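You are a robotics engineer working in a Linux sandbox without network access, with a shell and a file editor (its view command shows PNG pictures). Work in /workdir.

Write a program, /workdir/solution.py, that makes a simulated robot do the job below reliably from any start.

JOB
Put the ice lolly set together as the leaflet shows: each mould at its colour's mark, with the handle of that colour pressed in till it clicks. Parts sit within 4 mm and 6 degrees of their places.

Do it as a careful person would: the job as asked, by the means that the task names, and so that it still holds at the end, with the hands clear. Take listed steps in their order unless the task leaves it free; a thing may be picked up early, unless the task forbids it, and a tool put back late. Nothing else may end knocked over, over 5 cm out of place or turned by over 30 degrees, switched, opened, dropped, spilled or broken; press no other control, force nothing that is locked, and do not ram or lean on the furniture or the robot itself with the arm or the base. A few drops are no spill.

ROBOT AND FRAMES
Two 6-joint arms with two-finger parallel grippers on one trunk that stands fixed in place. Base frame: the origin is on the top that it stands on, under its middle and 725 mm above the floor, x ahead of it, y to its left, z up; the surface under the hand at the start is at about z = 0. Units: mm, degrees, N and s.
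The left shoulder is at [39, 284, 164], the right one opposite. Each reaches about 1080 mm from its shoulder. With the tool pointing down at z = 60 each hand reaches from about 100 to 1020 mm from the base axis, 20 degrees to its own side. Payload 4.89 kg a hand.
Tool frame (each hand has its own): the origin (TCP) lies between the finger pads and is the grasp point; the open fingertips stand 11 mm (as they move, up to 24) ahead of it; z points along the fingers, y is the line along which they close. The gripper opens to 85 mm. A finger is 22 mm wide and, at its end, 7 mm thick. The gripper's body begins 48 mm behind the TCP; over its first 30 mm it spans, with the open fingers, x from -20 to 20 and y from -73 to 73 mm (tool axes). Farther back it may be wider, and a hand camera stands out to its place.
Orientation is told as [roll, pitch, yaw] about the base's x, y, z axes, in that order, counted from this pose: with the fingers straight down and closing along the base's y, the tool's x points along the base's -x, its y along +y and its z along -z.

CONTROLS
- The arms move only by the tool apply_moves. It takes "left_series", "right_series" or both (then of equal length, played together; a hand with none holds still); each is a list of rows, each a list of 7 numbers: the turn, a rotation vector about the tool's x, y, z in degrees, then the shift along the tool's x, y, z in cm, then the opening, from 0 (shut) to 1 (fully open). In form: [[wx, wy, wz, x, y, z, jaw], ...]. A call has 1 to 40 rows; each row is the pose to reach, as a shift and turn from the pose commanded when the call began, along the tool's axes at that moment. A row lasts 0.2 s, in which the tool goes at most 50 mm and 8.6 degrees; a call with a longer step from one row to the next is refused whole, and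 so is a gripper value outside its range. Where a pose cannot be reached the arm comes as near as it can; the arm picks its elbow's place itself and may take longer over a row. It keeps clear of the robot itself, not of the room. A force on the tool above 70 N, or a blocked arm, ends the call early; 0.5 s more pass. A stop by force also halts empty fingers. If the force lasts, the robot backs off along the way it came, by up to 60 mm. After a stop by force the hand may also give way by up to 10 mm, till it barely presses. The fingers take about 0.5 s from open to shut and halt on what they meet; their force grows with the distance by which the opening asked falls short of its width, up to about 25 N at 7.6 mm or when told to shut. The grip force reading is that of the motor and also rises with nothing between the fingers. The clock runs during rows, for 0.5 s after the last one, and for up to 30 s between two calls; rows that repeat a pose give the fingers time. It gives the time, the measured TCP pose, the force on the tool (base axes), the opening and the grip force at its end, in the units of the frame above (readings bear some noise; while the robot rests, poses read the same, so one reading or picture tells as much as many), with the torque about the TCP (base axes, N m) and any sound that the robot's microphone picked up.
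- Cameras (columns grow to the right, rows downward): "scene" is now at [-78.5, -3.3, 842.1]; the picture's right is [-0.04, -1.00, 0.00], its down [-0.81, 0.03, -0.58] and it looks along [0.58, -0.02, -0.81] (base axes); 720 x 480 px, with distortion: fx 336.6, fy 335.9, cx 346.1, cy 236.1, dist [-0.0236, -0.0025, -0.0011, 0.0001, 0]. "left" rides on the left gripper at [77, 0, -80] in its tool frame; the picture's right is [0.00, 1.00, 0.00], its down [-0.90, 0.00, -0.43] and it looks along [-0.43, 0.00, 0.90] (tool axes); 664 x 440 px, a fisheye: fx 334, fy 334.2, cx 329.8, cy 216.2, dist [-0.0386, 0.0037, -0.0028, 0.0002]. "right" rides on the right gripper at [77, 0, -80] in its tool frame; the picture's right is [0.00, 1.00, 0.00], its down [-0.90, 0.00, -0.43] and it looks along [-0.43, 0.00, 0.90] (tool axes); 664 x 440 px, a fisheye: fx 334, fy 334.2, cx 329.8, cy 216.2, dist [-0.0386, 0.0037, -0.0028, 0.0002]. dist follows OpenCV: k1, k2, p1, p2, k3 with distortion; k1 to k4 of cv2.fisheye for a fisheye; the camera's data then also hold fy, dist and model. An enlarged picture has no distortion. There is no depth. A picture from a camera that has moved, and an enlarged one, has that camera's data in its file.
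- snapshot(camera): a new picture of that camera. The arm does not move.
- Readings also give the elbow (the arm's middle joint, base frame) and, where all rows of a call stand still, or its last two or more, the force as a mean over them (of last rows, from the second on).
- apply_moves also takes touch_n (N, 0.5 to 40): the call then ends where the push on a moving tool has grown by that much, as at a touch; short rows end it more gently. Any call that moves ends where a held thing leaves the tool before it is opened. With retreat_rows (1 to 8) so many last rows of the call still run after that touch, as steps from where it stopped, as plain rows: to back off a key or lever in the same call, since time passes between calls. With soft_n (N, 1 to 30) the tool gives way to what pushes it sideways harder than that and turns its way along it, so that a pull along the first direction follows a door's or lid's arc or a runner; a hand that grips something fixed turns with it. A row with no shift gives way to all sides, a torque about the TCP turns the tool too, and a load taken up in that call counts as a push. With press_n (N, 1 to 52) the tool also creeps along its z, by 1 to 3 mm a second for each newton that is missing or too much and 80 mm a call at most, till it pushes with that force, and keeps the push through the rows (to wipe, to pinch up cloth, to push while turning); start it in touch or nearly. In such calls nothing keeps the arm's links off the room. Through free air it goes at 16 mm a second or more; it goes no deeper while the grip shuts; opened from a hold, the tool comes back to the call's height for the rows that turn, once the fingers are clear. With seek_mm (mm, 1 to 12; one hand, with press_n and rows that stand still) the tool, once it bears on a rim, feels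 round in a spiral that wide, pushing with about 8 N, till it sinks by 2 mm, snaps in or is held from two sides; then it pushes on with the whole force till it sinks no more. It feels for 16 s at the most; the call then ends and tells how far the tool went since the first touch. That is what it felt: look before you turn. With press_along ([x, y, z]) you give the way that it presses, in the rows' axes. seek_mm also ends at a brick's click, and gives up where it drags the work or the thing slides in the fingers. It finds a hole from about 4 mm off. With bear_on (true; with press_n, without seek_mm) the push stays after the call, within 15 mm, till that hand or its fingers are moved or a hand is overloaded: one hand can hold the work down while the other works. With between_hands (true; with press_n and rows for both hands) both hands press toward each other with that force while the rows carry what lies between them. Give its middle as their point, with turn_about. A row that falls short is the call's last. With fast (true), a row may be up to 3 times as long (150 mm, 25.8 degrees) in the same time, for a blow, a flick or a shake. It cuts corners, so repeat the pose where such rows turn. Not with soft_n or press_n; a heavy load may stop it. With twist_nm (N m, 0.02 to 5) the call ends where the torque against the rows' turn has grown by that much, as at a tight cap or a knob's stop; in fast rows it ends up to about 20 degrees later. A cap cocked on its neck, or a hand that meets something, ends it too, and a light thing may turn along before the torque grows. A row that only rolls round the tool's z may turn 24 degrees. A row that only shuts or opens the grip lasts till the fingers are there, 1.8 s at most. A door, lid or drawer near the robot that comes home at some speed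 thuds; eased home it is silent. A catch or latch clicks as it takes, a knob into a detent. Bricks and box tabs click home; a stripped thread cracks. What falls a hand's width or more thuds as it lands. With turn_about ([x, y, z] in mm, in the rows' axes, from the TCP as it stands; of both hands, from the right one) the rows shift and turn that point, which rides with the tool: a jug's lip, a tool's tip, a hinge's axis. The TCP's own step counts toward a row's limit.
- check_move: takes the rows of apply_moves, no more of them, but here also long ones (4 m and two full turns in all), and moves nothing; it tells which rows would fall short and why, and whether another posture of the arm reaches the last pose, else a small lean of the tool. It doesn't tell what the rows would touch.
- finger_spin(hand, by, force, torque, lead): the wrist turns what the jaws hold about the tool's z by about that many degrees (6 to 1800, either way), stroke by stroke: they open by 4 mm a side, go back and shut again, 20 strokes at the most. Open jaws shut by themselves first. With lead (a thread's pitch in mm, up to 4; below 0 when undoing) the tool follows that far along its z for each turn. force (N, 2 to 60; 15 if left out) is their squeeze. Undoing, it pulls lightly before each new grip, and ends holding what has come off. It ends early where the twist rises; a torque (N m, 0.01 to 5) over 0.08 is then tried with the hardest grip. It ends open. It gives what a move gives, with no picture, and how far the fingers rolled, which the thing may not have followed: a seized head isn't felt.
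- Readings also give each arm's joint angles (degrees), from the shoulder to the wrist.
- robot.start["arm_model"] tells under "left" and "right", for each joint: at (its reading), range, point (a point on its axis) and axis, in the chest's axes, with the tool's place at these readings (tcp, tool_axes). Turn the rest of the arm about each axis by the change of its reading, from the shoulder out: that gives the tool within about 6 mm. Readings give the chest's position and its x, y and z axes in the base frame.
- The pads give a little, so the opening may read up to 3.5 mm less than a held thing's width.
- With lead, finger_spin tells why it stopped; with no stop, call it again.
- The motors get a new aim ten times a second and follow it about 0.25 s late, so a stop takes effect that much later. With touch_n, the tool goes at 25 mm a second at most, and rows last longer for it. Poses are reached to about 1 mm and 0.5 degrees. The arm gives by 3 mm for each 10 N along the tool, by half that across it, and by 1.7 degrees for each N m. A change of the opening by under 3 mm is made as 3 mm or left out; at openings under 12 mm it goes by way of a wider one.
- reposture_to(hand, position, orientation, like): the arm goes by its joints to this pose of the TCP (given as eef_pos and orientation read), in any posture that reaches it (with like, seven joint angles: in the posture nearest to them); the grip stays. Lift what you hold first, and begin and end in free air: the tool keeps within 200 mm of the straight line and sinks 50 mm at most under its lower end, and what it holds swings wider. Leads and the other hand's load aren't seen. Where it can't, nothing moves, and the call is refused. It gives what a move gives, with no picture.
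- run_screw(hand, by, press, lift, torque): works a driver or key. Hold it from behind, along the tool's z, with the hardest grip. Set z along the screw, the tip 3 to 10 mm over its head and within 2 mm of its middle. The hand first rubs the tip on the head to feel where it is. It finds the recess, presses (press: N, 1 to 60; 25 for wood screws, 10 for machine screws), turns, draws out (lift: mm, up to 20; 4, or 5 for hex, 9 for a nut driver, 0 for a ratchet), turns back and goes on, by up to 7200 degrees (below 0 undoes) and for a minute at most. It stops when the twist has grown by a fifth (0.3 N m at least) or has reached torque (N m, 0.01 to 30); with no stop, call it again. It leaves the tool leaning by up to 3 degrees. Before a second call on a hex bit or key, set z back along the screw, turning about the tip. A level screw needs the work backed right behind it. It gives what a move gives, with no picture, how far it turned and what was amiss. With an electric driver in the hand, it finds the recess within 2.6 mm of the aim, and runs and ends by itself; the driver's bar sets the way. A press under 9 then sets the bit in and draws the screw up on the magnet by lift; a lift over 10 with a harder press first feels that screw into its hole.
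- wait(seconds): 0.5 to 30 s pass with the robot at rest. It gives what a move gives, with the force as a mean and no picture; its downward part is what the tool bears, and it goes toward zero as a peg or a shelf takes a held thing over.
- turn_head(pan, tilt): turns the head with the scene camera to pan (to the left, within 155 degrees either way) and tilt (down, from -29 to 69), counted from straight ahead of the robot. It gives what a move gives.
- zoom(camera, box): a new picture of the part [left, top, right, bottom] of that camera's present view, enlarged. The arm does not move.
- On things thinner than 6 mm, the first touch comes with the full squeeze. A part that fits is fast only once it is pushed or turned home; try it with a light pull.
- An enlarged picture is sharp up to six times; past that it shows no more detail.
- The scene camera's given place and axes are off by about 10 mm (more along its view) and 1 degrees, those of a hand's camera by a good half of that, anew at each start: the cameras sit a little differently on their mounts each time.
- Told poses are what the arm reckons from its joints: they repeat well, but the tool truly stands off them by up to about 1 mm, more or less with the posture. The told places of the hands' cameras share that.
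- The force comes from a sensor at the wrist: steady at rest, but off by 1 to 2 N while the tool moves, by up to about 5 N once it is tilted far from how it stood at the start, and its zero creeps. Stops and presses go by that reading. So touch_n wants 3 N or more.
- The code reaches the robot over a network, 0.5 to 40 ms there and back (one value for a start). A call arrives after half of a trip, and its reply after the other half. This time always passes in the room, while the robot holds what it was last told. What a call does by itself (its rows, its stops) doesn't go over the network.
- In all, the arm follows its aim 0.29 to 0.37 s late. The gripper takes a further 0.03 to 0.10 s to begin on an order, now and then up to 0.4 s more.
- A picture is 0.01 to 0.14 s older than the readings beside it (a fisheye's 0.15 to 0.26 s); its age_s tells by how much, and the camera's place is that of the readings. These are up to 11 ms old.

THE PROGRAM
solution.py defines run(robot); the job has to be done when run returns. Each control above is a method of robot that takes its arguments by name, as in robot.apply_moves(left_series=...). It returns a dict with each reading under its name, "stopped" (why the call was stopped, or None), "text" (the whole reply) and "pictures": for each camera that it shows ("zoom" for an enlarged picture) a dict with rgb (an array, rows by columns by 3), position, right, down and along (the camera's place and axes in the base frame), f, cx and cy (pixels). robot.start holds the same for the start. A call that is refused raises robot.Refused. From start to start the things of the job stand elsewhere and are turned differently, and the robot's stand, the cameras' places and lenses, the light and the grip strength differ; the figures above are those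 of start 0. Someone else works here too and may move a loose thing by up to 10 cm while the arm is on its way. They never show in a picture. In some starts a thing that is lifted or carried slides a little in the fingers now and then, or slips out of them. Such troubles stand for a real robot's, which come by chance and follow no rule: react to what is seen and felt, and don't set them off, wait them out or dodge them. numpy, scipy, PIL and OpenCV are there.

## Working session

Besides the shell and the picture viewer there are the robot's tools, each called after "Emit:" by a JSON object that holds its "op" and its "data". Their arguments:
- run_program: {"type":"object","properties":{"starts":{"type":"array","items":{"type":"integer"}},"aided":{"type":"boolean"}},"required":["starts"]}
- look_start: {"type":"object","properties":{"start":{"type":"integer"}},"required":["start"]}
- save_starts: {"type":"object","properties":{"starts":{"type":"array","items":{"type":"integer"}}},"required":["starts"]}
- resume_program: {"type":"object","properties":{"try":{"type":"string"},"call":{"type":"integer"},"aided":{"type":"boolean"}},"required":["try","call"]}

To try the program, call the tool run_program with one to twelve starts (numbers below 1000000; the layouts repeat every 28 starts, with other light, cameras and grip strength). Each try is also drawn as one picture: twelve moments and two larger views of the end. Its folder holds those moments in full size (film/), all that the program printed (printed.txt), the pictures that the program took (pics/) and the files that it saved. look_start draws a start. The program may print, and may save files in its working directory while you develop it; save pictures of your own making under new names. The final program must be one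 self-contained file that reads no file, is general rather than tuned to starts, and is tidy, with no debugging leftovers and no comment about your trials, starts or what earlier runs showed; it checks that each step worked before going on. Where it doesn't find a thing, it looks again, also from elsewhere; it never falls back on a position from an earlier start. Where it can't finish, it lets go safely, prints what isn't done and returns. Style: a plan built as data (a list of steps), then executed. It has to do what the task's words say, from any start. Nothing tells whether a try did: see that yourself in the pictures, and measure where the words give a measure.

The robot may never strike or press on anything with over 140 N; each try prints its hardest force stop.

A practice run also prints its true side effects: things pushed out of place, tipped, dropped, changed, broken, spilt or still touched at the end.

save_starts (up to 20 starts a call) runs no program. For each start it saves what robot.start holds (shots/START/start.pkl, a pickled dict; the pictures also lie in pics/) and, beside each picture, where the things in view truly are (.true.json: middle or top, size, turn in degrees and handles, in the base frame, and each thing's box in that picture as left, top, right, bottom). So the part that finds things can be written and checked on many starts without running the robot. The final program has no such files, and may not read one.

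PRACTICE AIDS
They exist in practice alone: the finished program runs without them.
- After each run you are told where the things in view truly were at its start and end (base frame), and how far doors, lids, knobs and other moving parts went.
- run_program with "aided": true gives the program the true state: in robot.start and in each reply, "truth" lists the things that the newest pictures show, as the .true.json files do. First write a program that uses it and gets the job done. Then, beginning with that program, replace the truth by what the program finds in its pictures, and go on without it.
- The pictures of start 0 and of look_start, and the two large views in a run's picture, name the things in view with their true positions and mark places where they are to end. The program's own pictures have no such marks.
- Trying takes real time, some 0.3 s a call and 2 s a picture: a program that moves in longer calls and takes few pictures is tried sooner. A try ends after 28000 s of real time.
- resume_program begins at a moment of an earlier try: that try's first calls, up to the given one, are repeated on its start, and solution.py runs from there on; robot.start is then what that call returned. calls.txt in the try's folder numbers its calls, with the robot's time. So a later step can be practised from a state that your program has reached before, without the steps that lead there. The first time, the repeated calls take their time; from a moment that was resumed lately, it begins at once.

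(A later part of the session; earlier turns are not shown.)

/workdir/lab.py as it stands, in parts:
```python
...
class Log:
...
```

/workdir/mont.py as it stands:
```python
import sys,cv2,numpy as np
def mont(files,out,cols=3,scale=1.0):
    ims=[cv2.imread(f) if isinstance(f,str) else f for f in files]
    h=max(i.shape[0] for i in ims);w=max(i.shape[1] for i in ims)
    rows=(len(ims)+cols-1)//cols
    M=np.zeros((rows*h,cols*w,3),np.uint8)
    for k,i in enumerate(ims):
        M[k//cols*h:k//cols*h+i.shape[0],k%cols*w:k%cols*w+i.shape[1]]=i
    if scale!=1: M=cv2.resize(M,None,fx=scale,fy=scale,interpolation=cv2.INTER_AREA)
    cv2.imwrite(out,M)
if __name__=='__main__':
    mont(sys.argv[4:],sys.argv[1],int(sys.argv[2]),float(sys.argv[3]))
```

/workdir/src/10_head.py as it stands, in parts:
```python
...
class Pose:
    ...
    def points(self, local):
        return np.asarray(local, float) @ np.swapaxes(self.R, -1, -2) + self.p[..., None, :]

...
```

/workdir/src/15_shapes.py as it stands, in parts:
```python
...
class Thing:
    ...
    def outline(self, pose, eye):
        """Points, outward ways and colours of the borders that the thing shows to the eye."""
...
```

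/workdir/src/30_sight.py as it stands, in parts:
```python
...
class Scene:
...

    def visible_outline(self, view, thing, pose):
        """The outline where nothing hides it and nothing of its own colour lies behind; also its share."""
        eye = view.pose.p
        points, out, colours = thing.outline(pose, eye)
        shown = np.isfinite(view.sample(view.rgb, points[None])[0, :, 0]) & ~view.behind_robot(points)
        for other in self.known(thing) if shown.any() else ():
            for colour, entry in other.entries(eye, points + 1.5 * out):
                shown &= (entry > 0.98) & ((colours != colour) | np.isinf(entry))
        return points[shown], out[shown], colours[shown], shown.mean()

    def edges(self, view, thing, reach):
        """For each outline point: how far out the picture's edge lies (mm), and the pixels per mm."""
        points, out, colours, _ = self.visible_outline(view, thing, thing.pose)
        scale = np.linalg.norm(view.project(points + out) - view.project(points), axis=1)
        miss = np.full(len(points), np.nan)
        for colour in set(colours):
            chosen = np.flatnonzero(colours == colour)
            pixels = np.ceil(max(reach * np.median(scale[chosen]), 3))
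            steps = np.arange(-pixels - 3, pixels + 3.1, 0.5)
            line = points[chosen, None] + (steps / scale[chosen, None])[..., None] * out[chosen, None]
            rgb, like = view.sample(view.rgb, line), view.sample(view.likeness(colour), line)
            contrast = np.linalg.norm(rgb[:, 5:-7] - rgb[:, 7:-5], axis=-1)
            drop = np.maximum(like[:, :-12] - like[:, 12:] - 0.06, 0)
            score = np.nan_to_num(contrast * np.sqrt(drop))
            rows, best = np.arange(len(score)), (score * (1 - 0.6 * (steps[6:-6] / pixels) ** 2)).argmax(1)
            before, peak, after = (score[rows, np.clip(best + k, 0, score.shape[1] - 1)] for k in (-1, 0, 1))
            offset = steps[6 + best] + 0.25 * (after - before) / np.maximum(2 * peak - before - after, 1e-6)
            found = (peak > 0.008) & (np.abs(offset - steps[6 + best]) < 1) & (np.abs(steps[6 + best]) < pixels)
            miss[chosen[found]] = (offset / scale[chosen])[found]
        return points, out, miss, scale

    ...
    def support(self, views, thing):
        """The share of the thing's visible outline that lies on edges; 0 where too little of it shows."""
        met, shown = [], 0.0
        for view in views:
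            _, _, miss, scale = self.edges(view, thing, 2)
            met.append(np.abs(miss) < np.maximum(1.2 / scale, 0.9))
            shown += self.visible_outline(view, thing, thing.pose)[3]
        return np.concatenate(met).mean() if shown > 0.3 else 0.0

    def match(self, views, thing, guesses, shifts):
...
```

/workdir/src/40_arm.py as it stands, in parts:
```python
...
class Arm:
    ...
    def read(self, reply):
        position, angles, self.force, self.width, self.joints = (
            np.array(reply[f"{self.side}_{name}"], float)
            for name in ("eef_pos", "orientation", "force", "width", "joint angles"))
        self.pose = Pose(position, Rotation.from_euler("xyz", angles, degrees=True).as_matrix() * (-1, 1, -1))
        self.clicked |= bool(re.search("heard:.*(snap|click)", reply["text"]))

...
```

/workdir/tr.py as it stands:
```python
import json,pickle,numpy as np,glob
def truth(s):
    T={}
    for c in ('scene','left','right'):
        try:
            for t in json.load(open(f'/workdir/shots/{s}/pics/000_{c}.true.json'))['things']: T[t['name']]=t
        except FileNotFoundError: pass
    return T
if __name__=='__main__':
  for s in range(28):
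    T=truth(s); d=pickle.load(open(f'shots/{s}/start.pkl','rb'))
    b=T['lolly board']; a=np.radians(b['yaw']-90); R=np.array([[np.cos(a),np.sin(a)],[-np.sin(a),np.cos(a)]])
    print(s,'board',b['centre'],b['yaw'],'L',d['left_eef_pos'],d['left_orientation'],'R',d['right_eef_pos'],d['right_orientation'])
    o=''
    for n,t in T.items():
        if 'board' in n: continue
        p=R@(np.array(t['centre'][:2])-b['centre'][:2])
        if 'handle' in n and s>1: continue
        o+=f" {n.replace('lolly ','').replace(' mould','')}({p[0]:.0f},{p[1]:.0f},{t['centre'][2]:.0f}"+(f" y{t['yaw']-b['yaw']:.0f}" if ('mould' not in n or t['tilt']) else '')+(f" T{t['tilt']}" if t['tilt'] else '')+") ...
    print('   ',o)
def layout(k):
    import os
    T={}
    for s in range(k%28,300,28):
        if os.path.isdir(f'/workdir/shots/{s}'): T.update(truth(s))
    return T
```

```bash
cd /workdir && cat dbg.py lab.py see.py build.sh; ls runs; ls runs/014_start0 runs/014_start0/pics
```

```text
# ---- debug harness
import pickle,sys,time,traceback
np.set_printoptions(precision=1,suppress=True,linewidth=250)
_LOG=[];_T={};_t0=time.time();_F=open('log.txt','w');_bad=[0]
class Abort(Exception): pass
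def _p(*a): print(f'{time.time()-_t0:4.0f}',*a,file=_F,flush=True)
def _tn(t): return f'{t.colour} lolly {t.kind}' if t.round else 'lolly '+t.kind
def _err(t):
    q=_T.get(_tn(t))
    if t.pose is None or not q: return f'{t}: {t.pose and t.pose.p} true {q and (q["centre"],q["tilt"])}'
    return f'{t}: err {(t.pose.p-q["centre"])[:3 if t.round or t.kind=="frame" else 2]} tilt {angle(t.pose.z,Z):.1f}/{q["tilt"]}'+('' if t.round else f' yaw {(yaw_of(t.pose)-q["yaw"])%180-90:.2f}')
def _wrap(c,n):
    f=getattr(c,n)
    def deco(g): setattr(c,n,lambda *a,**k:g(f,*a,**k))
    return deco
@_wrap(Job,'look')
def _(f,s,cam,box=CLOSE_VIEW):
    class R:
        def zoom(_,**k):
            r=rb.zoom(**k); R.r=r; return r
    rb=s.robot; s.robot=R()
    try: v=f(s,cam,box)
    finally: s.robot=rb
    for q in R.r.get('truth') or []:
        o=_T.get(q['name']); _T[q['name']]=q; t=[t for t in s.scene.things if _tn(t)==q['name']]
        if o and t and t[0].pose and np.hypot(*(np.array(o['centre'])-q['centre'])[:2])>4 and np.hypot(*(t[0].pose.p-q['centre'])[:2])>4: _p('!! MOVED',q['name'],o['centre'],q['centre'],q['tilt'])
    v.n=len(_LOG); tag=sys._getframe(2).f_code.co_name
    _LOG.append(dict(pic={k:x for k,x in R.r['pictures']['zoom'].items() if k!='rgb'},cam=cam.name,mount=(cam.mount.p,cam.mount.R),balls=v.robot_balls,poses={str(t):(t.pose.p,t.pose.R) for t in s.scene.known()},truth=dict(_T),tag=tag,slots=s.slots,tool={a.side:(a.pose.p,a.pose.R,float(a.width)) for a in s.arms},held=str(s.arms[0].held),cur=getattr(s,'cur',None)))
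    pickle.dump(_LOG,open('log.pkl','wb')); _p('pic',v.n,cam.name,tag)
    return v
@_wrap(Arm,'move')
def _(f,s,goal,*a,**k):
    try:
        r=f(s,goal,*a,**k); return r
    except Trouble as e: r={'text':'TROUBLE '+str(e)}; raise
    except Exception as e: r={'text':'EXC '+str(e)}; raise
    finally: _p(' ',s.side[0],sys._getframe(2).f_code.co_name,goal.p,'d',s.pose.p-goal.p,f'tilt {angle(s.pose.z,-Z):.0f} q',s.joints[[0,1,3,4,5,6]].round().astype(int),'F',s.force,'w',s.width,{x:k[x] for x in k if x.endswith(('_n','mm'))} or '',[l[:110] for l in r['text'].split('\n') if not l.startswith(('left','right','time_s','chest','head','hardest','stops so'))] or '')
@_wrap(Scene,'settle')
def _(f,s,V,t,*a,**k):
    r=f(s,V,t,*a,**k); _p('#',sys._getframe(2).f_code.co_name,[v.n for v in V],r,f'{s.support(V,t):.2f}' if t.pose else '',_err(t)); return r
@_wrap(Scene,'adjust')
def _(f,s,V,sp,re_,cam=None):
    f(s,V,sp,re_,cam)
    if cam: _p('# cal',cam.name,cam.mount.p,Rotation.from_matrix(cam.mount.R).as_rotvec(degrees=True).round(2).tolist(),*[_err(t)+f' {s.support(V,t):.2f}' for t in list(sp)[:4]])
@_wrap(Scene,'find_mouth')
def _(f,s,V,t):
    r=f(s,V,t); _p('# mouth',f'{r:.2f}',_err(t)); return r
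@_wrap(Job,'choose')
def _(f,s,t):
    s.cur=str(t); x=f(s,t); _p('== choose',t,x.arm.side,f'{angle(x.pick.z,-Z):.0f}>{angle(x.put.z,-Z):.0f} cost {x.cost:.0f}',x.goal.p); return x
@_wrap(Job,'recover')
def _(f,s):
    _p('!! TROUBLE',sys.exc_info()[1]); _bad[0]+=1
    if _bad[0]>MAXBAD: raise Abort
    try: f(s)
    except Trouble as e: _p('!! in recover',e); raise
_run=run;MAXBAD=1
def run(robot):
    try: _run(robot)
    except Abort: print('ABORT')
    except Exception: _p(traceback.format_exc()); print(traceback.format_exc()[-600:])
    _p('end')
import glob,pickle,time,json,os,sys
for f in sorted(glob.glob('/workdir/src/*.py')): exec(compile(open(f).read(),f,'exec'))
from mont import mont
from tr import truth,layout
np.set_printoptions(precision=1,suppress=True,linewidth=200)
STARTS=sorted(int(os.path.basename(p)) for p in glob.glob('/workdir/shots/*'))
def undist(p):
    K=np.array([[p['f'],0,p['cx']],[0,p['fy'],p['cy']],[0,0,1]]); q=dict(p)
    if p['model']=='fisheye':
        K2=np.array([[225,0,332],[0,225,300],[0,0,1.]]); m=cv2.fisheye.initUndistortRectifyMap(K,p['dist'],np.eye(3),K2,(664,600),cv2.CV_32FC1); q.update(rgb=cv2.remap(p['rgb'],*m,cv2.INTER_LINEAR),f=225,cx=332,cy=300)
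    else: q['rgb']=cv2.undistort(p['rgb'],K,p['dist'])
    return q
def draw(sc,v,things=None,z=1,reach=2):
    im=cv2.resize((v.rgb[...,::-1]*255).astype(np.uint8),None,fx=z,fy=z,interpolation=cv2.INTER_CUBIC)
    for t in things or sc.known():
        if t.pose is None: continue
        P,o,m,s=sc.edges(v,t,reach)
        for p,ok in zip((v.project(P)+.5)*z-.5,np.abs(m)<np.maximum(1.2/s,.9)): cv2.circle(im,tuple(np.round(p*8).astype(int)),8,(0,0,0) if ok else (255,0,255),-1,cv2.LINE_AA,3)
    return im
def tname(t): return f'{t.colour} lolly {t.kind}' if t.round else 'lolly '+t.kind
NOB=np.zeros((0,4))
class Fake:
    def __init__(s,k): s.start=pickle.load(open(f'/workdir/shots/{k}/start.pkl','rb'))
def true_scene(s,flip=1):
    T=layout(s); sc=Scene()
    for t,z in((sc.board,0),(sc.stand,0),(sc.frame,30),(sc.leaflet,0)):
        q=T.get(tname(t))
        if q: t.pose=level(*q['centre'][:2],z,q['yaw']-90)
    if sc.board.pose is None: sc.board.pose=sc.stand.pose*level(-50,-15,0,0)
    for t in sc.parts:
        q=T[tname(t)]; t.pose=Pose(np.array(q['centre']),upright_to(flip*heading(q['yaw']+90.) if q['tilt']>45 else Z))
    sc.keep_out.pose=sc.board.pose
    return sc
def fake_arms(s,sc):
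    r=Fake(s); L,R=Arm(r,'left',sc),Arm(r,'right',sc); L.other,R.other=R,L
    for a in (L,R): a.move=lambda g,*x,a=a,**k:setattr(a,'pose',g)
    if abs(R.joints[0])>120: R.pose=R.linkage.tool_at((20,0,35,35,90,0))
    return L,R
def rundir(n): return sorted(glob.glob(f'/workdir/runs/*{n}'))[-1]
class Log:
    def __init__(s,n):
        s.d=rundir(n); s.L=pickle.load(open(s.d+'/log.pkl','rb')); s.F=sorted(glob.glob(s.d+'/pics/*zoom.png'))
    def view(s,i,at=None):
        e=s.L[i]; cam=Camera(e['cam']); m=[x for x in s.L[:None if at is None else at+1] if x['cam']==e['cam']][-1]; cam.mount=Pose(*m['mount'])
        v=View(dict(e['pic'],rgb=cv2.imread(s.F[i])[...,::-1]),cam,e['balls']); v.n=i; return v
    def scene(s,i):
        sc=Scene()
        for t in sc.things:
            if str(t) in s.L[i]['poses']: t.pose=Pose(*s.L[i]['poses'][str(t)])
        sc.keep_out.pose=sc.board.pose; sc.by={str(t):t for t in sc.things}
        return sc
    def err(s,i,t):
        q=s.L[i]['truth'].get(tname(t))
        return f'{t}: err {t.pose and t.pose.p-q["centre"]} tilt {t.pose and round(angle(t.pose.z,Z))}/{q["tilt"]}'
exec(open('/workdir/lab.py').read())
ims=[]
for a in sys.argv[1:]:
    if not a.isdigit(): g=Log(a); continue
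    i=int(a); sc=g.scene(min(i+1,len(g.L)-1)); s0=g.scene(i)
    for h in (g.L[i]['held'],g.L[min(i+1,len(g.L)-1)]['held']):
        if h!='None': sc.by[h].pose=s0.by[h].pose
    for t in sc.things: t.pose=t.pose or s0.by[str(t)].pose
    im=draw(sc,g.view(i)); cv2.putText(im,a,(5,30),0,1,(0,0,255),2); ims.append(im)
mont(ims,'/workdir/m.png',min(len(ims),4 if len(ims)!=6 else 3),.6 if len(ims)>2 else .8)
#!/bin/bash
cd /workdir; cat src/*.py > solution.py; [ "$1" = d ] && cat dbg.py >> solution.py; python -m py_compile solution.py && wc -l solution.py
003_start0
004_start0
005_start0
008_start14
009_start1
009_start14
009_start6
010_start14
011_start14
012_start0
013_start0
014_start0
runs/014_start0:
calls.txt
film
film.png
log.pkl
log.txt
pics
printed.txt
solution.py

runs/014_start0/pics:
000_left.json
000_left.png
000_right.json
000_right.png
000_scene.json
000_scene.png
002_zoom.json
002_zoom.png
004_zoom.json
004_zoom.png
007_zoom.json
007_zoom.png
009_zoom.json
009_zoom.png
012_zoom.json
012_zoom.png
019_zoom.json
019_zoom.png
028_zoom.json
028_zoom.png
039_zoom.json
039_zoom.png
043_zoom.json
043_zoom.png
044_zoom.json
044_zoom.png
048_zoom.json
048_zoom.png
```

```bash
cd /workdir && python see.py 014_start0 5 6 7 8 && python -c "
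from PIL import Image; print(Image.open('m.png').size)"; cat mont.py
```

```text
(1594, 398)
import sys,cv2,numpy as np
def mont(files,out,cols=3,scale=1.0):
    ims=[cv2.imread(f) if isinstance(f,str) else f for f in files]
    h=max(i.shape[0] for i in ims);w=max(i.shape[1] for i in ims)
    rows=(len(ims)+cols-1)//cols
    M=np.zeros((rows*h,cols*w,3),np.uint8)
    for k,i in enumerate(ims):
        M[k//cols*h:k//cols*h+i.shape[0],k%cols*w:k%cols*w+i.shape[1]]=i
    if scale!=1: M=cv2.resize(M,None,fx=scale,fy=scale,interpolation=cv2.INTER_AREA)
    cv2.imwrite(out,M)
if __name__=='__main__':
    mont(sys.argv[4:],sys.argv[1],int(sys.argv[2]),float(sys.argv[3]))
```

View /workdir/m.png

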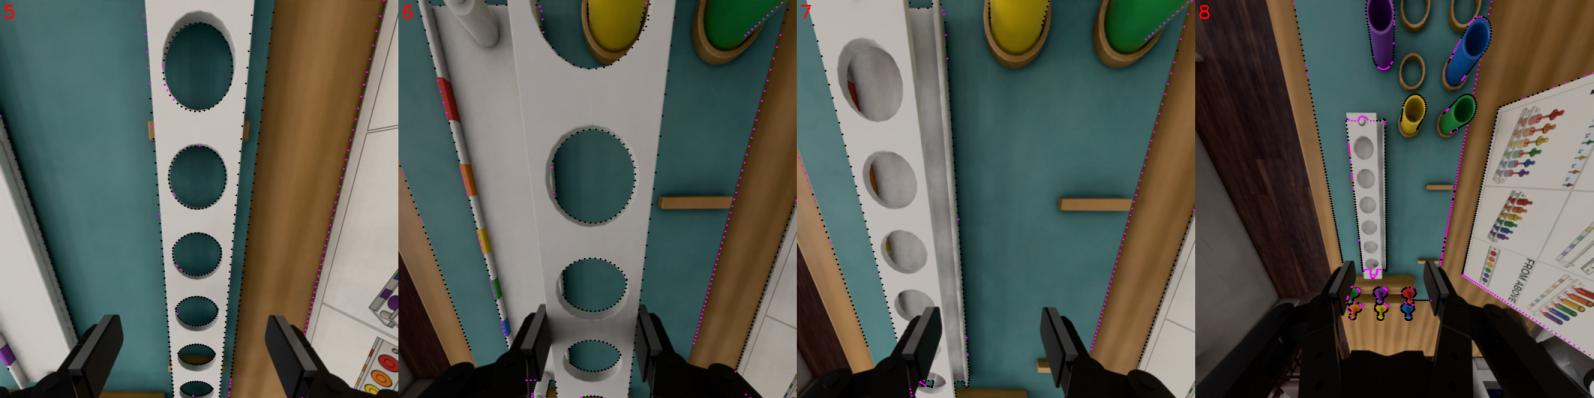

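```bash
cd /workdir && python - <<'E'
import re
p='src/30_sight.py'; s=open(p).read()
s=s.replace('''nothing of its own colour lies behind; also its share."""''','''nothing of its own colour lies behind."""''')
s=s.replace("return points[shown], out[shown], colours[shown], shown.mean()","return points[shown], out[shown], colours[shown]")
s=s.replace("def visible_outline(self, view, thing, pose):","def visible_outline(self, view, thing):").replace("points, out, colours = thing.outline(pose, eye)\n        shown","points, out, colours = thing.outline(thing.pose, eye)\n        shown")
s=s.replace("points, out, colours, _ = self.visible_outline(view, thing, thing.pose)","points, out, colours = self.visible_outline(view, thing)")
s=s.replace('''        met, shown = [], 0.0
        for view in views:
            _, _, miss, scale = self.edges(view, thing, 2)
            met.append(np.abs(miss) < np.maximum(1.2 / scale, 0.9))
            shown += self.visible_outline(view, thing, thing.pose)[3]
        return np.concatenate(met).mean() if shown > 0.3 else 0.0
''','''        miss, scale = np.hstack([self.edges(view, thing, 2)[2:] for view in views])
        return np.mean(np.abs(miss) < np.maximum(1.2 / scale, 0.9)) if len(miss) > 25 else 0.0
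''')
open(p,'w').write(s)
E
sed -i 's/MAXBAD=1/MAXBAD=2/' dbg.py; ./build.sh d
```

```text
1460 solution.py
```

Emit:
{"op": "run_program", "data": {"starts": [0], "aided": true}}

```text
start 0: the program ran to its end; ended at 360 s after 176 calls; force stops 0; side effects: none; picture: runs/015_start0/film.png
truly, at the start (base frame, mm): lolly frame middle [390.0, 10.0, 30.0], turned 90.0 degrees; red lolly mould middle [514.0, -368.0, 48.0], turned -30.0 degrees; orange lolly mould middle [367.0, -383.0, 48.0], turned 2.0 degrees; yellow lolly mould middle [465.0, -210.0, 48.0], turned 90.0 degrees; green lolly mould middle [390.0, -210.0, 48.0], turned 90.0 degrees; blue lolly mould middle [390.0, -280.0, 48.0], turned 90.0 degrees; purple lolly mould middle [514.0, -302.0, 48.0], turned 13.0 degrees; red lolly handle middle [450.0, 185.0, 64.0], turned 90.0 degrees; orange lolly handle middle [610.0, 250.0, 64.0], turned 90.0 degrees; yellow lolly handle middle [530.0, 250.0, 64.0], turned 90.0 degrees; green lolly handle middle [610.0, 185.0, 64.0], turned 90.0 degrees; blue lolly handle middle [450.0, 250.0, 64.0], turned 90.0 degrees; purple lolly handle middle [530.0, 185.0, 64.0], turned 90.0 degrees; lolly board middle [500.0, -50.0, 33.0], turned 90.0 degrees; lolly stand middle [550.0, -35.0, 39.0], turned 90.0 degrees; lolly leaflet middle [183.0, -34.0, 133.0], turned 93.0 degrees
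truly, at the end (base frame, mm): lolly frame middle [545.0, -37.0, 56.0], turned 89.0 degrees; red lolly mould middle [544.0, -166.0, 58.0], turned -16.0 degrees; orange lolly mould middle [544.0, -114.0, 58.0], turned 34.0 degrees; yellow lolly mould middle [546.0, -62.0, 58.0], turned 105.0 degrees; green lolly mould middle [547.0, -10.0, 58.0], turned 119.0 degrees; blue lolly mould middle [548.0, 41.0, 58.0], turned 135.0 degrees; purple lolly mould middle [549.0, 93.0, 58.0], turned 26.0 degrees; red lolly handle middle [450.0, 185.0, 64.0], turned 90.0 degrees; orange lolly handle middle [610.0, 250.0, 64.0], turned 90.0 degrees; yellow lolly handle middle [530.0, 250.0, 64.0], turned 90.0 degrees; green lolly handle middle [610.0, 185.0, 64.0], turned 90.0 degrees; blue lolly handle middle [450.0, 250.0, 64.0], turned 90.0 degrees; purple lolly handle middle [530.0, 185.0, 64.0], turned 90.0 degrees; lolly stand middle [546.0, -37.0, 39.0], turned 89.0 degrees; lolly board middle [500.0, -50.0, 33.0], turned 90.0 degrees; lolly leaflet middle [185.0, -34.0, 133.0], turned 94.0 degrees
orange mould to its mark: the left arm has no free way
orange mould to its mark: the left arm has no free way
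red handle clicked in: the place of the red handle is taken
ABORT
```

```bash
cd /workdir && sed -n '50,400p' runs/015_start0/log.txt | cut -c1-190 | grep -v set_opening
```

```text
  59   l lower [550.5 -34.9  66.5] d [-0.4 -0.1  2.1] tilt 0 q [ 31  32  91 123  90 121] F [-1.4  1.1  5.4] w 50.1 {'touch_n': 8.0} 
  61   l ease_off [550.1 -35.   70.8] d [ 0.   0.  -2.2] tilt 0 q [ 31  32  91 123  90 121] F [ 0.1  0.  -0.2] w 50.1 {'touch_n': 40} 
  64   l release [550.1 -35.  128.6] d [0.2 0.  0.1] tilt 0 q [ 31  28  87 116  90 121] F [-0.6  0.3 -0.7] w 62.4  
  65   l travel [480.3 -35.1 128.7] d [ 0.1 -0.4  0.2] tilt 0 q [ 35  22  96 118  90 125] F [ 0.5 -0.1 -0.5] w 62.4  
  66 pic 7 left seat
  66 # seat [7] True 0.87 frame: err [ 0.2  1.1 -0. ] tilt 0.0/0 yaw -0.27
  67 == choose red mould right 18>15 cost 14 [ 549.7 -164.7   58. ]
  70   l travel [498.1 361.1 571.8] d [-0.1 -0.2  0.1] tilt 0 q [-10   0  55  55  90  90] F [-0.4  0.2 -0.6] w 62.4  
  72   r travel [572.2 -22.  174.4] d [0.6 0.7 0.6] tilt 0 q [ 26  23  87 111  90  -4] F [ 0.6 -0.6  0.7] w 85.2  
  73 pic 8 right look_at
  76   r travel [ 527.8 -122.   174.4] d [ 0.4 -0.7 -0.3] tilt 0 q [  18   11  104  115   90 -132] F [-0.3  0.5  1.4] w 85.2  
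  77 pic 9 right look_at
  79   r travel [524.6  24.5 138.3] d [-1.   0.1 -0.6] tilt 40 q [  42   42   64   77  119 -130] F [2.5 0.  2.8] w 85.2  
  80 pic 10 right look_at
  82   r travel [ 512.3 -187.4  171.4] d [ 0.3 -0.1 -0.2] tilt 20 q [  6  -2 126 140  77 -81] F [ 0.2 -1.3 -0.3] w 85.2  
  83 pic 11 right look_at
  84 # cal right [-8.  -0.5 -2.6] [-0.05, 0.07, -0.17] board: err [ 0.2 -0.3] tilt 0.0/0 yaw 0.10 0.88 stand: err [0.2 0.3] tilt 0.0/0 yaw -0.20 0.81 frame: err [0.2 1.1 0. ] tilt 0.0/0 yaw 
  85 # cal right [-7.7 -0.4 -1.4] [0.05, -0.03, -0.52] stand: err [0.1 0.5] tilt 0.0/0 yaw 0.22 0.83 frame: err [0.2 1.4 0. ] tilt 0.0/0 yaw 0.23 0.97 red mould: err [ 1.  -0.3 -3.4] tilt 3.
  89   r travel [ 513.3 -367.2  157. ] d [ 0.7 -0.1  0.8] tilt 18 q [ -2  -2 126 134 105  56] F [1.  0.1 0.5] w 85.2  
  91 pic 12 right examine
  91 # follow_part [12] True 1.00 red mould: err [ 1.1 -1.3 -3. ] tilt 0.8/0
  91 # stands_upright [12] True 0.97 red mould: err [ 0.1  0.2 -0. ] tilt 0.0/0
  91 # mouth 0.16 red mould: err [ 0.1  0.2 -0. ] tilt 0.0/0
  94   r travel [ 514.1 -367.8  125. ] d [-0.3  0.2  0.2] tilt 30 q [  3   4 132 150 116  60] F [ 2.4 -0.3  2.7] w 55.2  
  97   r lower [ 514.1 -367.8   77. ] d [-0.1  0.  -0.4] tilt 30 q [  3  11 134 159 116  59] F [ 2.7 -0.2  2. ] w 55.2 {'touch_n': 6} 
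 103   r pick_up [ 514.  -367.7  172.8] d [-0.5  0.1  0.3] tilt 30 q [  3  -2 128 141 116  59] F [ 1.4 -0.7  1.5] w 35.2  
 105   r travel [ 550.6 -164.5  183. ] d [ 0.5  0.1 -1.2] tilt 30 q [ 25  11 111 133 118  68] F [ 1.3 -0.3  1.4] w 35.2  
 106 pic 13 right check_grasp
 106 # check_grasp [13] True 0.89 red mould: err [ 1.1 -0.1 -0.7] tilt 0.8/0
 106 # seat [13] True 0.84 stand: err [-0.1  1. ] tilt 0.0/0 yaw 0.18
 107   r travel [ 549.7 -163.5  178.5] d [ 0.7 -0.1  0.4] tilt 30 q [ 25  11 111 133 118  68] F [ 1.5 -0.5  2.1] w 35.2  
 109   r seat [ 549.7 -163.5  137.5] d [-0.8 -0.3 -0.3] tilt 29 q [ 25  15 114 139 117  68] F [ 1.7 -1.3  2.1] w 35.2  
 110   r seat [ 549.7 -163.5  137.5] d [ 0.2 -0.1 -0.1] tilt 29 q [ 25  15 114 140 117  68] F [ 0.9 -0.3  1.7] w 35.2  
 116   r lower [ 549.7 -163.5   85.5] d [0.3 0.1 1.4] tilt 30 q [ 26  20 117 147 118  68] F [ 0.9 -0.9  6.2] w 35.2 {'touch_n': 8.0} 
 118   r ease_off [ 550.  -163.4   88.5] d [ 0.  0. -1.] tilt 29 q [ 25  20 116 147 118  68] F [ 1.8 -0.1  2.8] w 35.2 {'touch_n': 40} 
 121   r release [ 550.  -163.5  183.6] d [-0.7  0.   0. ] tilt 29 q [ 25  11 110 132 118  68] F [1.9 0.2 1.4] w 46.8  
 122 pic 14 right seat
 122 # seat [14] True 0.78 red mould: err [-1.   0.7 -0. ] tilt 0.0/0
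 122 == choose orange mould left 4>0 cost 4 [ 550.2 -112.    58. ]
 124   r travel [ 481.2 -286.1  571.8] d [-1.8 -0.5 -0.5] tilt 0 q [ 0  0 56 56 90 68] F [0.1 0.1 0.6] w 46.8  
 126 !! TROUBLE the left arm has no free way
 126 == choose orange mould left 4>0 cost 1 [ 550.2 -112.    58. ]
 128 !! TROUBLE the left arm has no free way
 129 == choose yellow mould left 0>0 cost 1 [550. -60.  58.]
 134   l travel [ 465.9 -209.6  153.4] d [ 1.8  0.3 -1. ] tilt 0 q [ 47  38  68 106  90  92] F [-0.3  0.4 -0.7] w 62.4  
 136 pic 15 left examine
 136 # follow_part [15] True 0.96 yellow mould: err [0.2 0.3 0.3] tilt 1.4/0
 136 # stands_upright [15] True 0.96 yellow mould: err [-0.1 -0.   0. ] tilt 0.0/0
 136 # mouth 0.18 yellow mould: err [-0.1 -0.   0. ] tilt 0.0/0
 138   l travel [ 464.9 -210.   125. ] d [ 0.5 -0.3 -0. ] tilt 0 q [ 47  39  70 109  90  92] F [-0.2  0.4 -0.1] w 55.2  
 140   l lower [ 464.9 -210.    77. ] d [-0.3  0.  -0.3] tilt 0 q [ 47  41  74 115  90  92] F [-0.3  0.2 -0.5] w 55.2 {'touch_n': 6} 
 147   l pick_up [ 464.6 -210.   172.9] d [-0.2  0.4  0. ] tilt 0 q [ 47  37  66 103  90  92] F [-0.2  0.3 -1.1] w 34.1  
 149   l travel [550. -60. 183.] d [-0.5  0.2  0. ] tilt 1 q [ 33  28  80 107  90  94] F [-0.1  0.  -1. ] w 34.1  
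 150 pic 16 left check_grasp
 150 # check_grasp [16] True 0.93 yellow mould: err [ 0.2 -1.2  1. ] tilt 2.8/1
 150 # seat [16] True 0.89 stand: err [0.2 0.5] tilt 0.0/0 yaw -0.07
 151   l travel [550.8 -58.8 176.9] d [0.5 0.1 0.4] tilt 3 q [ 32  27  81 109  87  92] F [-0.4 -0.5 -0.8] w 34.1  
 154   l seat [550.8 -58.8 135.9] d [-0.8 -0.4 -0.3] tilt 2 q [ 32  29  85 115  88  93] F [-0.2 -0.1 -0.5] w 34.1  
 155   l seat [550.8 -58.8 135.9] d [ 0.3 -0.4 -0.3] tilt 2 q [ 32  29  84 115  88  92] F [-0.5 -0.1 -0.9] w 34.1  
 161   l lower [550.8 -58.8  83.9] d [-0.1  0.4  3.5] tilt 3 q [ 32  32  88 121  88  93] F [-1.2  0.5  5.9] w 34.1 {'touch_n': 8.0} 
 164   l ease_off [550.7 -58.4  89.8] d [ 0.   0.  -2.4] tilt 3 q [ 32  32  88 121  88  93] F [-0.6  0.7  2.6] w 34.1 {'touch_n': 40} 
 168   l release [550.7 -58.4 183.1] d [ 0.4  0.1 -0.4] tilt 3 q [ 32  27  81 109  88  93] F [ 0.2  0.4 -0.9] w 47.2  
 168 pic 17 left seat
 168 # seat [17] True 0.89 yellow mould: err [ 0.2 -0.2 -0. ] tilt 0.0/0
 169 == choose green mould left 2>0 cost 1 [550.2  -8.5  58. ]
 170   l travel [ 390.5 -210.   153.1] d [-0.6  0.2  0.5] tilt 2 q [ 51  32  78 111  89  96] F [ 0.2  0.3 -0.5] w 47.2  
 172 pic 18 left examine
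 172 # follow_part [18] True 0.84 green mould: err [-0.3 -0.6 -0.5] tilt 2.8/0
 172 # stands_upright [18] True 0.76 green mould: err [-0.1  0.3 -0. ] tilt 0.0/0
 172 # mouth 0.18 green mould: err [-0.1  0.3 -0. ] tilt 0.0/0
 174   l travel [ 389.9 -209.7  125. ] d [-0.   0.  -0.1] tilt 0 q [ 52  34  79 113  90  96] F [-0.4  0.6 -0.2] w 55.2  
 176   l lower [ 389.9 -209.7   77. ] d [ 0.3 -0.4  0.7] tilt 0 q [ 52  37  82 118  90  96] F [-0.1  0.3 -0.5] w 55.2 {'touch_n': 6} 
 181   l pick_up [ 390.3 -210.2  174.1] d [-0.1  0.7 -0.2] tilt 0 q [ 52  31  75 107  90  96] F [-0.1 -0.3 -1. ] w 34.1  
 184   l travel [550.2  -8.5 183. ] d [ 0.1 -0.3 -0.3] tilt 0 q [ 29  23  86 109  90 104] F [-0.3  0.  -0.7] w 34.1  
 185 pic 19 left check_grasp
 186 # check_grasp [19] True 0.95 green mould: err [ 0.5  2.7 -2.8] tilt 2.3/1
 186 # seat [19] True 0.82 stand: err [1.  0.9] tilt 0.0/0 yaw 0.10
 187   l travel [550.2 -11.8 181.3] d [-0.  -0.7  0.7] tilt 2 q [ 30  24  85 108  92 106] F [ 0.  -0.1 -0.7] w 34.1  
 189   l seat [550.2 -11.8 140.3] d [ 0.5  0.2 -0. ] tilt 3 q [ 30  26  89 114  93 106] F [ 0.1  0.3 -0.6] w 34.1  
 190   l seat [550.2 -11.8 140.3] d [ 0.4  0.2 -0.1] tilt 3 q [ 30  26  89 114  93 106] F [ 0.1  0.4 -0.5] w 34.1  
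 197   l lower [550.2 -11.8  88.3] d [-0.2  0.5  0.2] tilt 3 q [ 31  30  92 120  93 106] F [-0.2  0.5 -0.1] w 34.1 {'touch_n': 8.0} 
 201   l release [550.  -11.3 184.5] d [-0.6  0.1 -0.2] tilt 3 q [ 31  24  85 108  93 106] F [-0.1  0.4 -1.2] w 47.2  
 202 pic 20 left seat
 202 # seat [20] True 0.95 green mould: err [-0.4 -0.2 -0. ] tilt 0.0/0
 202 == choose blue mould left 1>0 cost 1 [550.8  43.9  58. ]
 203   l travel [ 390.8 -280.3  152.1] d [-0.6  0.1  0.8] tilt 1 q [ 55  41  63 105  90 100] F [-0.1  0.6 -1. ] w 47.2  
 205 pic 21 left examine
 205 # follow_part [21] True 0.88 blue mould: err [ 1.3  1.1 -7.8] tilt 1.6/0
 205 # stands_upright [21] False 0.88 blue mould: err [ 1.3  1.1 -7.8] tilt 1.6/0
 208   l travel [ 391.3 -313.   155.5] d [ 0.3 -0.3  0.5] tilt 0 q [ 56  46  53  99  90 -34] F [-0.3  0.2 -0.5] w 85.2  
 209 pic 22 left look_at
 212   l travel [ 398.7 -278.9  160.2] d [-0.5  0.4 -0.1] tilt 20 q [  49   48   48   83   75 -132] F [-1.   0.5  0.4] w 85.2  
 213 pic 23 left look_at
 213 # mouth 0.52 blue mould: err [ 0.4 -0.2 -0.9] tilt 0.2/0
 215   l travel [ 390.4 -280.1  124.1] d [0.3 0.3 0.2] tilt 0 q [  55   42   64  106   90 -125] F [ 0.1  0.4 -0.5] w 55.2  
 217   l lower [ 390.4 -280.1   76.1] d [-0.5  0.1 -0.4] tilt 0 q [  55   45   67  112   90 -125] F [-0.4  0.2 -0.4] w 55.2 {'touch_n': 6} 
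 224   l pick_up [ 389.9 -279.9  171.9] d [ 0.1 -0.6  0. ] tilt 0 q [  55   41   60  101   90 -125] F [-0.2  0.3 -1. ] w 35.2  
 227   l travel [550.8  43.9 183. ] d [-0.5  0.8  0.9] tilt 0 q [  25   19   92  111   90 -110] F [-0.5  0.1 -1. ] w 35.2  
 228 pic 24 left check_grasp
 228 # check_grasp [24] True 0.86 blue mould: err [3.8 2.8 3.5] tilt 5.6/0
 228 # seat [24] True 0.79 stand: err [0.8 0. ] tilt 0.0/0 yaw -0.05
 230   l travel [545.6  38.3 172.8] d [ 0.3 -0.5  0.6] tilt 6 q [  28   19   94  115   95 -107] F [ 0.1  0.  -0.6] w 35.2  
 231   l seat [545.6  38.3 131.8] d [-0.   0.1 -0.9] tilt 6 q [  28   22   97  121   95 -107] F [-0.1  0.2 -0.7] w 35.2  
 233   l seat [545.6  38.3 131.8] d [-0.2  0.5  0.1] tilt 5 q [  28   21   98  121   95 -107] F [-0.1  0.5 -0.9] w 35.2  
 241   l lower [545.6  38.3  79.8] d [0.5 0.5 7.1] tilt 5 q [  28   25  100  127   95 -107] F [ 0.3  1.4 -0.2] w 35.2 {'touch_n': 8.0} ['stopped in row 18 (left hand): the force on the tool 
 266   l press [546.1  38.8  86.9] d [ 1.2  4.7 -1.6] tilt 5 q [  27   25  101  128   95 -108] F [ 0.5 -1.  -0.6] w 35.2 {'press_n': 10, 'seek_mm': 3} ['the left tool went since the first to
 270   l seat [545.6  38.3 177.8] d [-0.   0.6  0.5] tilt 5 q [  28   19   94  115   95 -107] F [ 0.4 -0.2 -1. ] w 35.2  
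 271   l travel [545.6  38.3 177.8] d [ 0.1 -0.7 -0.8] tilt 6 q [  28   19   94  114   95 -107] F [ 0.1  0.2 -1.2] w 35.2  
 272 !! MOVED blue lolly mould [550.0, 45.0, 156.0] [547.0, 39.0, 150.0] 0
 272 pic 25 left check_grasp
 272 # check_grasp [25] True 0.93 blue mould: err [ 1.1  0.3 -0.6] tilt 0.9/0
 272 # seat [25] True 0.80 stand: err [ 1.1 -1. ] tilt 0.0/0 yaw -0.01
 273   l travel [548.3  40.2 176.5] d [0.  0.3 0.2] tilt 6 q [  28   19   94  116   96 -107] F [ 0.4 -0.2 -1. ] w 35.2  
 275   l seat [548.3  40.2 135.5] d [ 0.   0.2 -0.1] tilt 7 q [  28   22   97  121   96 -107] F [-0.1  0.5 -0.8] w 35.2  
 276   l seat [548.3  40.2 135.5] d [ 0.   0.2 -0. ] tilt 6 q [  28   21   97  121   96 -107] F [ 0.   0.1 -0.5] w 35.2  
 281   l lower [548.3  40.2  83.5] d [-0.5  0.3  1.9] tilt 6 q [  28   25  101  128   96 -107] F [-0.7  1.   2.6] w 35.2 {'touch_n': 8.0} 
 284   l release [547.7  40.5 180.3] d [ 0.3 -0.8 -0.8] tilt 6 q [  28   19   94  115   96 -107] F [ 0.   0.5 -1.1] w 47.2  
 285 pic 26 left seat
 285 # seat [26] True 0.78 blue mould: err [ 0.9 -0.1  0. ] tilt 0.0/0
 285 == choose purple mould right 1>0 cost 8 [551.1  94.   58. ]
 288   l travel [498.1 361.1 571.8] d [ 1.5 -1.2  1.6] tilt 0 q [-10   1  54  54  90 -90] F [ 0.5 -0.2 -0.3] w 47.2  
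 290   r travel [ 515.3 -301.9  152.5] d [-0.7 -0.3  0. ] tilt 1 q [ -2   1 119 120  91  73] F [ 0.4 -0.3  1.1] w 46.8  
 292 pic 27 right examine
 292 # follow_part [27] True 0.99 purple mould: err [ 0.7 -0.2 -1.8] tilt 0.3/0
 292 # stands_upright [27] True 0.99 purple mould: err [ 0.3  0.6 -0. ] tilt 0.0/0
 292 # mouth 0.18 purple mould: err [ 0.3  0.6 -0. ] tilt 0.0/0
 294   r travel [ 514.3 -301.4  125. ] d [ 0.4  0.  -0.4] tilt 0 q [ -2   4 121 124  90  73] F [-0.3 -0.1  1. ] w 54.9  
 296   r lower [ 514.3 -301.4   77. ] d [ 0.5 -0.6  0.3] tilt 0 q [ -2   8 124 133  90  73] F [ 0.3 -1.   0.6] w 54.9 {'touch_n': 6} 
 302   r pick_up [ 514.7 -302.   173.3] d [ 0.   0.  -0.3] tilt 0 q [ -2   0 116 116  90  73] F [ 0.2 -0.5  0.9] w 35.2  
 305   r travel [551.1  94.  183. ] d [ 0.5  0.3 -0.1] tilt 0 q [ 35  31  74 105  90  96] F [ 0.3 -0.4  0.7] w 35.2  
 306 pic 28 right check_grasp
 306 # check_grasp [28] True 0.92 purple mould: err [ 0.7  0.1 -1.2] tilt 0.2/0
 306 # seat [28] True 0.95 stand: err [0.3 0.2] tilt 0.0/0 yaw 0.22
 307   r travel [549.8  95.3 179.1] d [-0.6 -0.1 -0.9] tilt 0 q [ 36  31  74 106  90  96] F [ 0.3 -0.1  0.3] w 35.2  
 309   r seat [549.8  95.3 138.1] d [ 0.4 -0.1  1.2] tilt 1 q [ 35  33  78 110  89  95] F [ 0.6 -0.4  0.8] w 35.2  
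 310   r seat [549.8  95.3 138.1] d [ 0.2 -0.   0.1] tilt 1 q [ 36  33  77 110  90  96] F [-0.2 -0.1  1.1] w 35.2  
 316   r lower [549.8  95.3  86.1] d [-0.2 -0.   1.1] tilt 0 q [ 36  36  81 117  90  96] F [-0.1 -0.9  3.9] w 35.2 {'touch_n': 8.0} 
 319   r release [549.6  95.4 181.2] d [ 0.3 -0.2  0.6] tilt 0 q [ 36  31  74 105  90  96] F [0.2 0.1 0.5] w 47.2  
 319 pic 29 right seat
 319 # seat [29] True 0.89 purple mould: err [0.1 1.1 0. ] tilt 0.0/0
 320 == choose orange mould right 4>0 cost 3 [ 550.6 -112.8   58. ]
 322   r travel [ 367.1 -383.3  148.2] d [-0.5  0.5 -2. ] tilt 3 q [-16 -25 140 116  93  88] F [0.2 0.2 1.6] w 47.2  
 324 pic 30 right examine
 324 # follow_part [30] True 0.92 orange mould: err [ 0.4 -0.  -4.7] tilt 2.4/0
 324 # stands_upright [30] True 1.00 orange mould: err [ 0.5  0.3 -0. ] tilt 0.0/0
 324 # mouth 0.17 orange mould: err [ 0.5  0.3 -0. ] tilt 0.0/0
 326   r travel [ 367.5 -382.7  125. ] d [ 0.1 -0.6  0.5] tilt 0 q [-19 -23 141 119  90  86] F [ 0.  -0.6  0.6] w 55.2  
 329   r lower [ 367.5 -382.7   77. ] d [ 0.6 -0.  -0.8] tilt 0 q [-19 -16 146 130  90  86] F [0.3 0.5 0.6] w 55.2 {'touch_n': 6} 
 334   r pick_up [ 368.2 -382.7  172.1] d [-0.9  0.2  0.8] tilt 0 q [-19 -27 136 109  90  86] F [0.3 0.2 0.3] w 34.1  
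 337   r travel [ 550.6 -112.8  183. ] d [-0.9  0.8 -0.1] tilt 0 q [ 19  14  99 113  90  94] F [-0.6 -0.9  0.6] w 34.1  
 338 pic 31 right check_grasp
 338 # check_grasp [31] True 0.85 orange mould: err [-0.7  3.6  3.3] tilt 4.8/0
 338 # seat [31] True 0.87 stand: err [-0.6  1.9] tilt 0.0/0 yaw 0.24
 340   r travel [ 550.8 -115.7  173.3] d [ 0.2 -0.7  0.4] tilt 5 q [ 16  13 101 115  85  91] F [-0.3 -0.4  0.2] w 34.1  
 342   r seat [ 550.8 -115.7  132.3] d [-0.2  0.3 -0.1] tilt 5 q [ 16  16 104 121  85  91] F [-0.5 -0.5  0.7] w 34.1  
 343   r seat [ 550.8 -115.7  132.3] d [-0.2  0.3  0. ] tilt 5 q [ 16  16 104 121  85  91] F [-0.3 -0.6  0.5] w 34.1  
 347   r lower [ 550.8 -115.7   80.3] d [ 0.2 -0.1 37.4] tilt 5 q [ 16  17 106 123  85  91] F [ 0.2 -1.4  1.3] w 34.1 {'touch_n': 8.0} ['stopped in row 8 (right hand): the force on the tool 
 365   r press [ 551.  -115.8  117.7] d [ -0.5  -0.6 -31.1] tilt 6 q [ 16  20 107 127  84  89] F [ 0.  -0.4  2.2] w 34.1 {'press_n': 10, 'seek_mm': 3} ['the right tool went since the first t
 369   r seat [ 550.8 -115.7  178.3] d [ 0.1 -0.  -0.2] tilt 5 q [ 16  13 101 114  86  91] F [ 0.5 -0.3  0.6] w 34.1  
 370   r travel [ 550.8 -115.7  178.3] d [ 0.1 -0.1 -0.3] tilt 5 q [ 16  13 101 114  86  91] F [ 0.4 -0.1  0.6] w 34.1  
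 371 pic 32 right check_grasp
 371 # check_grasp [32] True 0.84 orange mould: err [-0.4  2.7  2.4] tilt 0.2/4
 371 # seat [32] True 0.80 stand: err [-0.4  1.4] tilt 0.0/0 yaw 0.26
 373   r travel [ 551.2 -116.2  173.5] d [-0.3  0.5  0.4] tilt 5 q [ 16  13 101 115  85  91] F [ 0.3 -0.2  0.1] w 34.1  
 375   r seat [ 551.2 -116.2  132.5] d [-0.  -0.1  0.4] tilt 5 q [ 16  16 105 121  85  91] F [ 0.  -0.7  0.2] w 34.1  
 376   r seat [ 551.2 -116.2  132.5] d [-0.  -0.   0.2] tilt 5 q [ 16  16 104 121  86  91] F [-0.4 -0.9  0.7] w 34.1  
 384   r lower [ 551.2 -116.2   80.5] d [-0.   0.4  5.7] tilt 5 q [ 16  20 107 128  85  91] F [ 0.3 -0.4  1.9] w 34.1 {'touch_n': 8.0} ['stopped in row 19 (right hand): the force on the tool
 425   r press [ 551.2 -115.8   86.2] d [-6.2  0.7 -1. ] tilt 4 q [ 17  20 108 127  86  90] F [-1.9  0.3  8.4] w 34.1 {'press_n': 10, 'seek_mm': 3} ['the right tool went since the first touc
 427   r ease_off [ 545.  -115.1   87.9] d [ 0.   0.1 -2.7] tilt 4 q [ 17  20 108 127  86  90] F [-0.3  0.3  3.6] w 34.1 {'touch_n': 40} 
 431   r seat [ 551.2 -116.2  178.5] d [ 0.5  0.2 -0.5] tilt 5 q [ 16  13 100 114  85  91] F [ 0.  -0.2 -0.2] w 34.1  
 433   r travel [ 551.2 -116.2  178.5] d [-0.6 -0.   0.1] tilt 5 q [ 16  13 101 115  85  91] F [ 0.4 -0.2  0.1] w 34.1  
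 433 !! MOVED red lolly mould [550.0, -164.0, 58.0] [544.0, -166.0, 58.0] 0
 433 !! MOVED yellow lolly mould [550.0, -61.0, 58.0] [546.0, -62.0, 58.0] 0
 433 !! MOVED lolly stand [550.0, -35.0, 39.0] [546.0, -37.0, 39.0] 0
 433 pic 33 right check_grasp
 434 # check_grasp [33] True 0.90 orange mould: err [-1.   1.8  1.5] tilt 2.6/1
 434 # seat [33] True 0.85 stand: err [-0.   1.8] tilt 0.0/0 yaw 0.19
 436   r travel [ 545.9 -117.1  174. ] d [ 0.4 -0.2  0.1] tilt 7 q [ 15  13 102 115  83  90] F [-0.2 -0.6  0.4] w 34.1  
 437   r seat [ 545.9 -117.1  133. ] d [-0.  -0.3 -0.2] tilt 7 q [ 15  15 106 122  83  90] F [ 0.4 -0.6  0.4] w 34.1  
 439   r seat [ 545.9 -117.1  133. ] d [-0.  -0.3 -0.3] tilt 7 q [ 15  15 106 121  83  90] F [ 0.1 -0.4  0. ] w 34.1  
 442   r lower [ 545.9 -117.1   81. ] d [ 0.7 -0.1 37.1] tilt 7 q [ 15  16 107 123  83  90] F [ 0.3 -0.3  1.4] w 34.1 {'touch_n': 8.0} ['stopped in row 8 (right hand): the force on the tool 
 464   r press [ 546.6 -117.2  118.1] d [ -1.4   0.3 -33.4] tilt 7 q [ 15  19 108 127  83  87] F [ 0.3 -0.3  1.3] w 34.1 {'press_n': 10, 'seek_mm': 3} ['the right tool went since the first t
 467   r release [ 545.2 -116.8  180.7] d [-0.1 -0.1  0.1] tilt 7 q [ 15  12 101 113  83  87] F [ 0.1  0.  -0.4] w 47.2  
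 468 pic 34 right seat
 469 # seat [34] True 0.83 orange mould: err [-0.3  0.7 -0. ] tilt 0.0/0
 469 !! TROUBLE the place of the red handle is taken
 469 end
```

```bash
cd /workdir && python see.py 015_start0 13 16 19 24 31 28 21 18; python - <<'E'
exec(open('/workdir/lab.py').read())
g=Log('015_start0')
for i,e in enumerate(g.L):
    q=e['truth'].get('lolly leaflet'); print(i,q['centre'][:2],q['yaw'],end='; ')
E
```

```text
0 [183.0, -34.0] 93.0; 1 [183.0, -34.0] 93.0; 2 [183.0, -34.0] 93.0; 3 [183.0, -34.0] 93.0; 4 [183.0, -34.0] 93.0; 5 [183.0, -34.0] 93.0; 6 [183.0, -34.0] 93.0; 7 [183.0, -34.0] 93.0; 8 [183.0, -34.0] 93.0; 9 [183.0, -34.0] 93.0; 10 [183.0, -34.0] 93.0; 11 [183.0, -34.0] 93.0; 12 [183.0, -34.0] 93.0; 13 [183.0, -34.0] 93.0; 14 [183.0, -34.0] 93.0; 15 [183.0, -34.0] 93.0; 16 [183.0, -34.0] 93.0; 17 [183.0, -34.0] 93.0; 18 [183.0, -34.0] 93.0; 19 [183.0, -34.0] 93.0; 20 [183.0, -34.0] 93.0; 21 [183.0, -34.0] 93.0; 22 [183.0, -34.0] 93.0; 23 [183.0, -34.0] 93.0; 24 [183.0, -34.0] 93.0; 25 [183.0, -34.0] 93.0; 26 [183.0, -34.0] 93.0; 27 [183.0, -34.0] 93.0; 28 [183.0, -34.0] 93.0; 29 [183.0, -34.0] 93.0; 30 [183.0, -34.0] 93.0; 31 [185.0, -34.0] 94.0; 32 [185.0, -34.0] 94.0; 33 [185.0, -34.0] 94.0; 34 [185.0, -34.0] 94.0; 
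```

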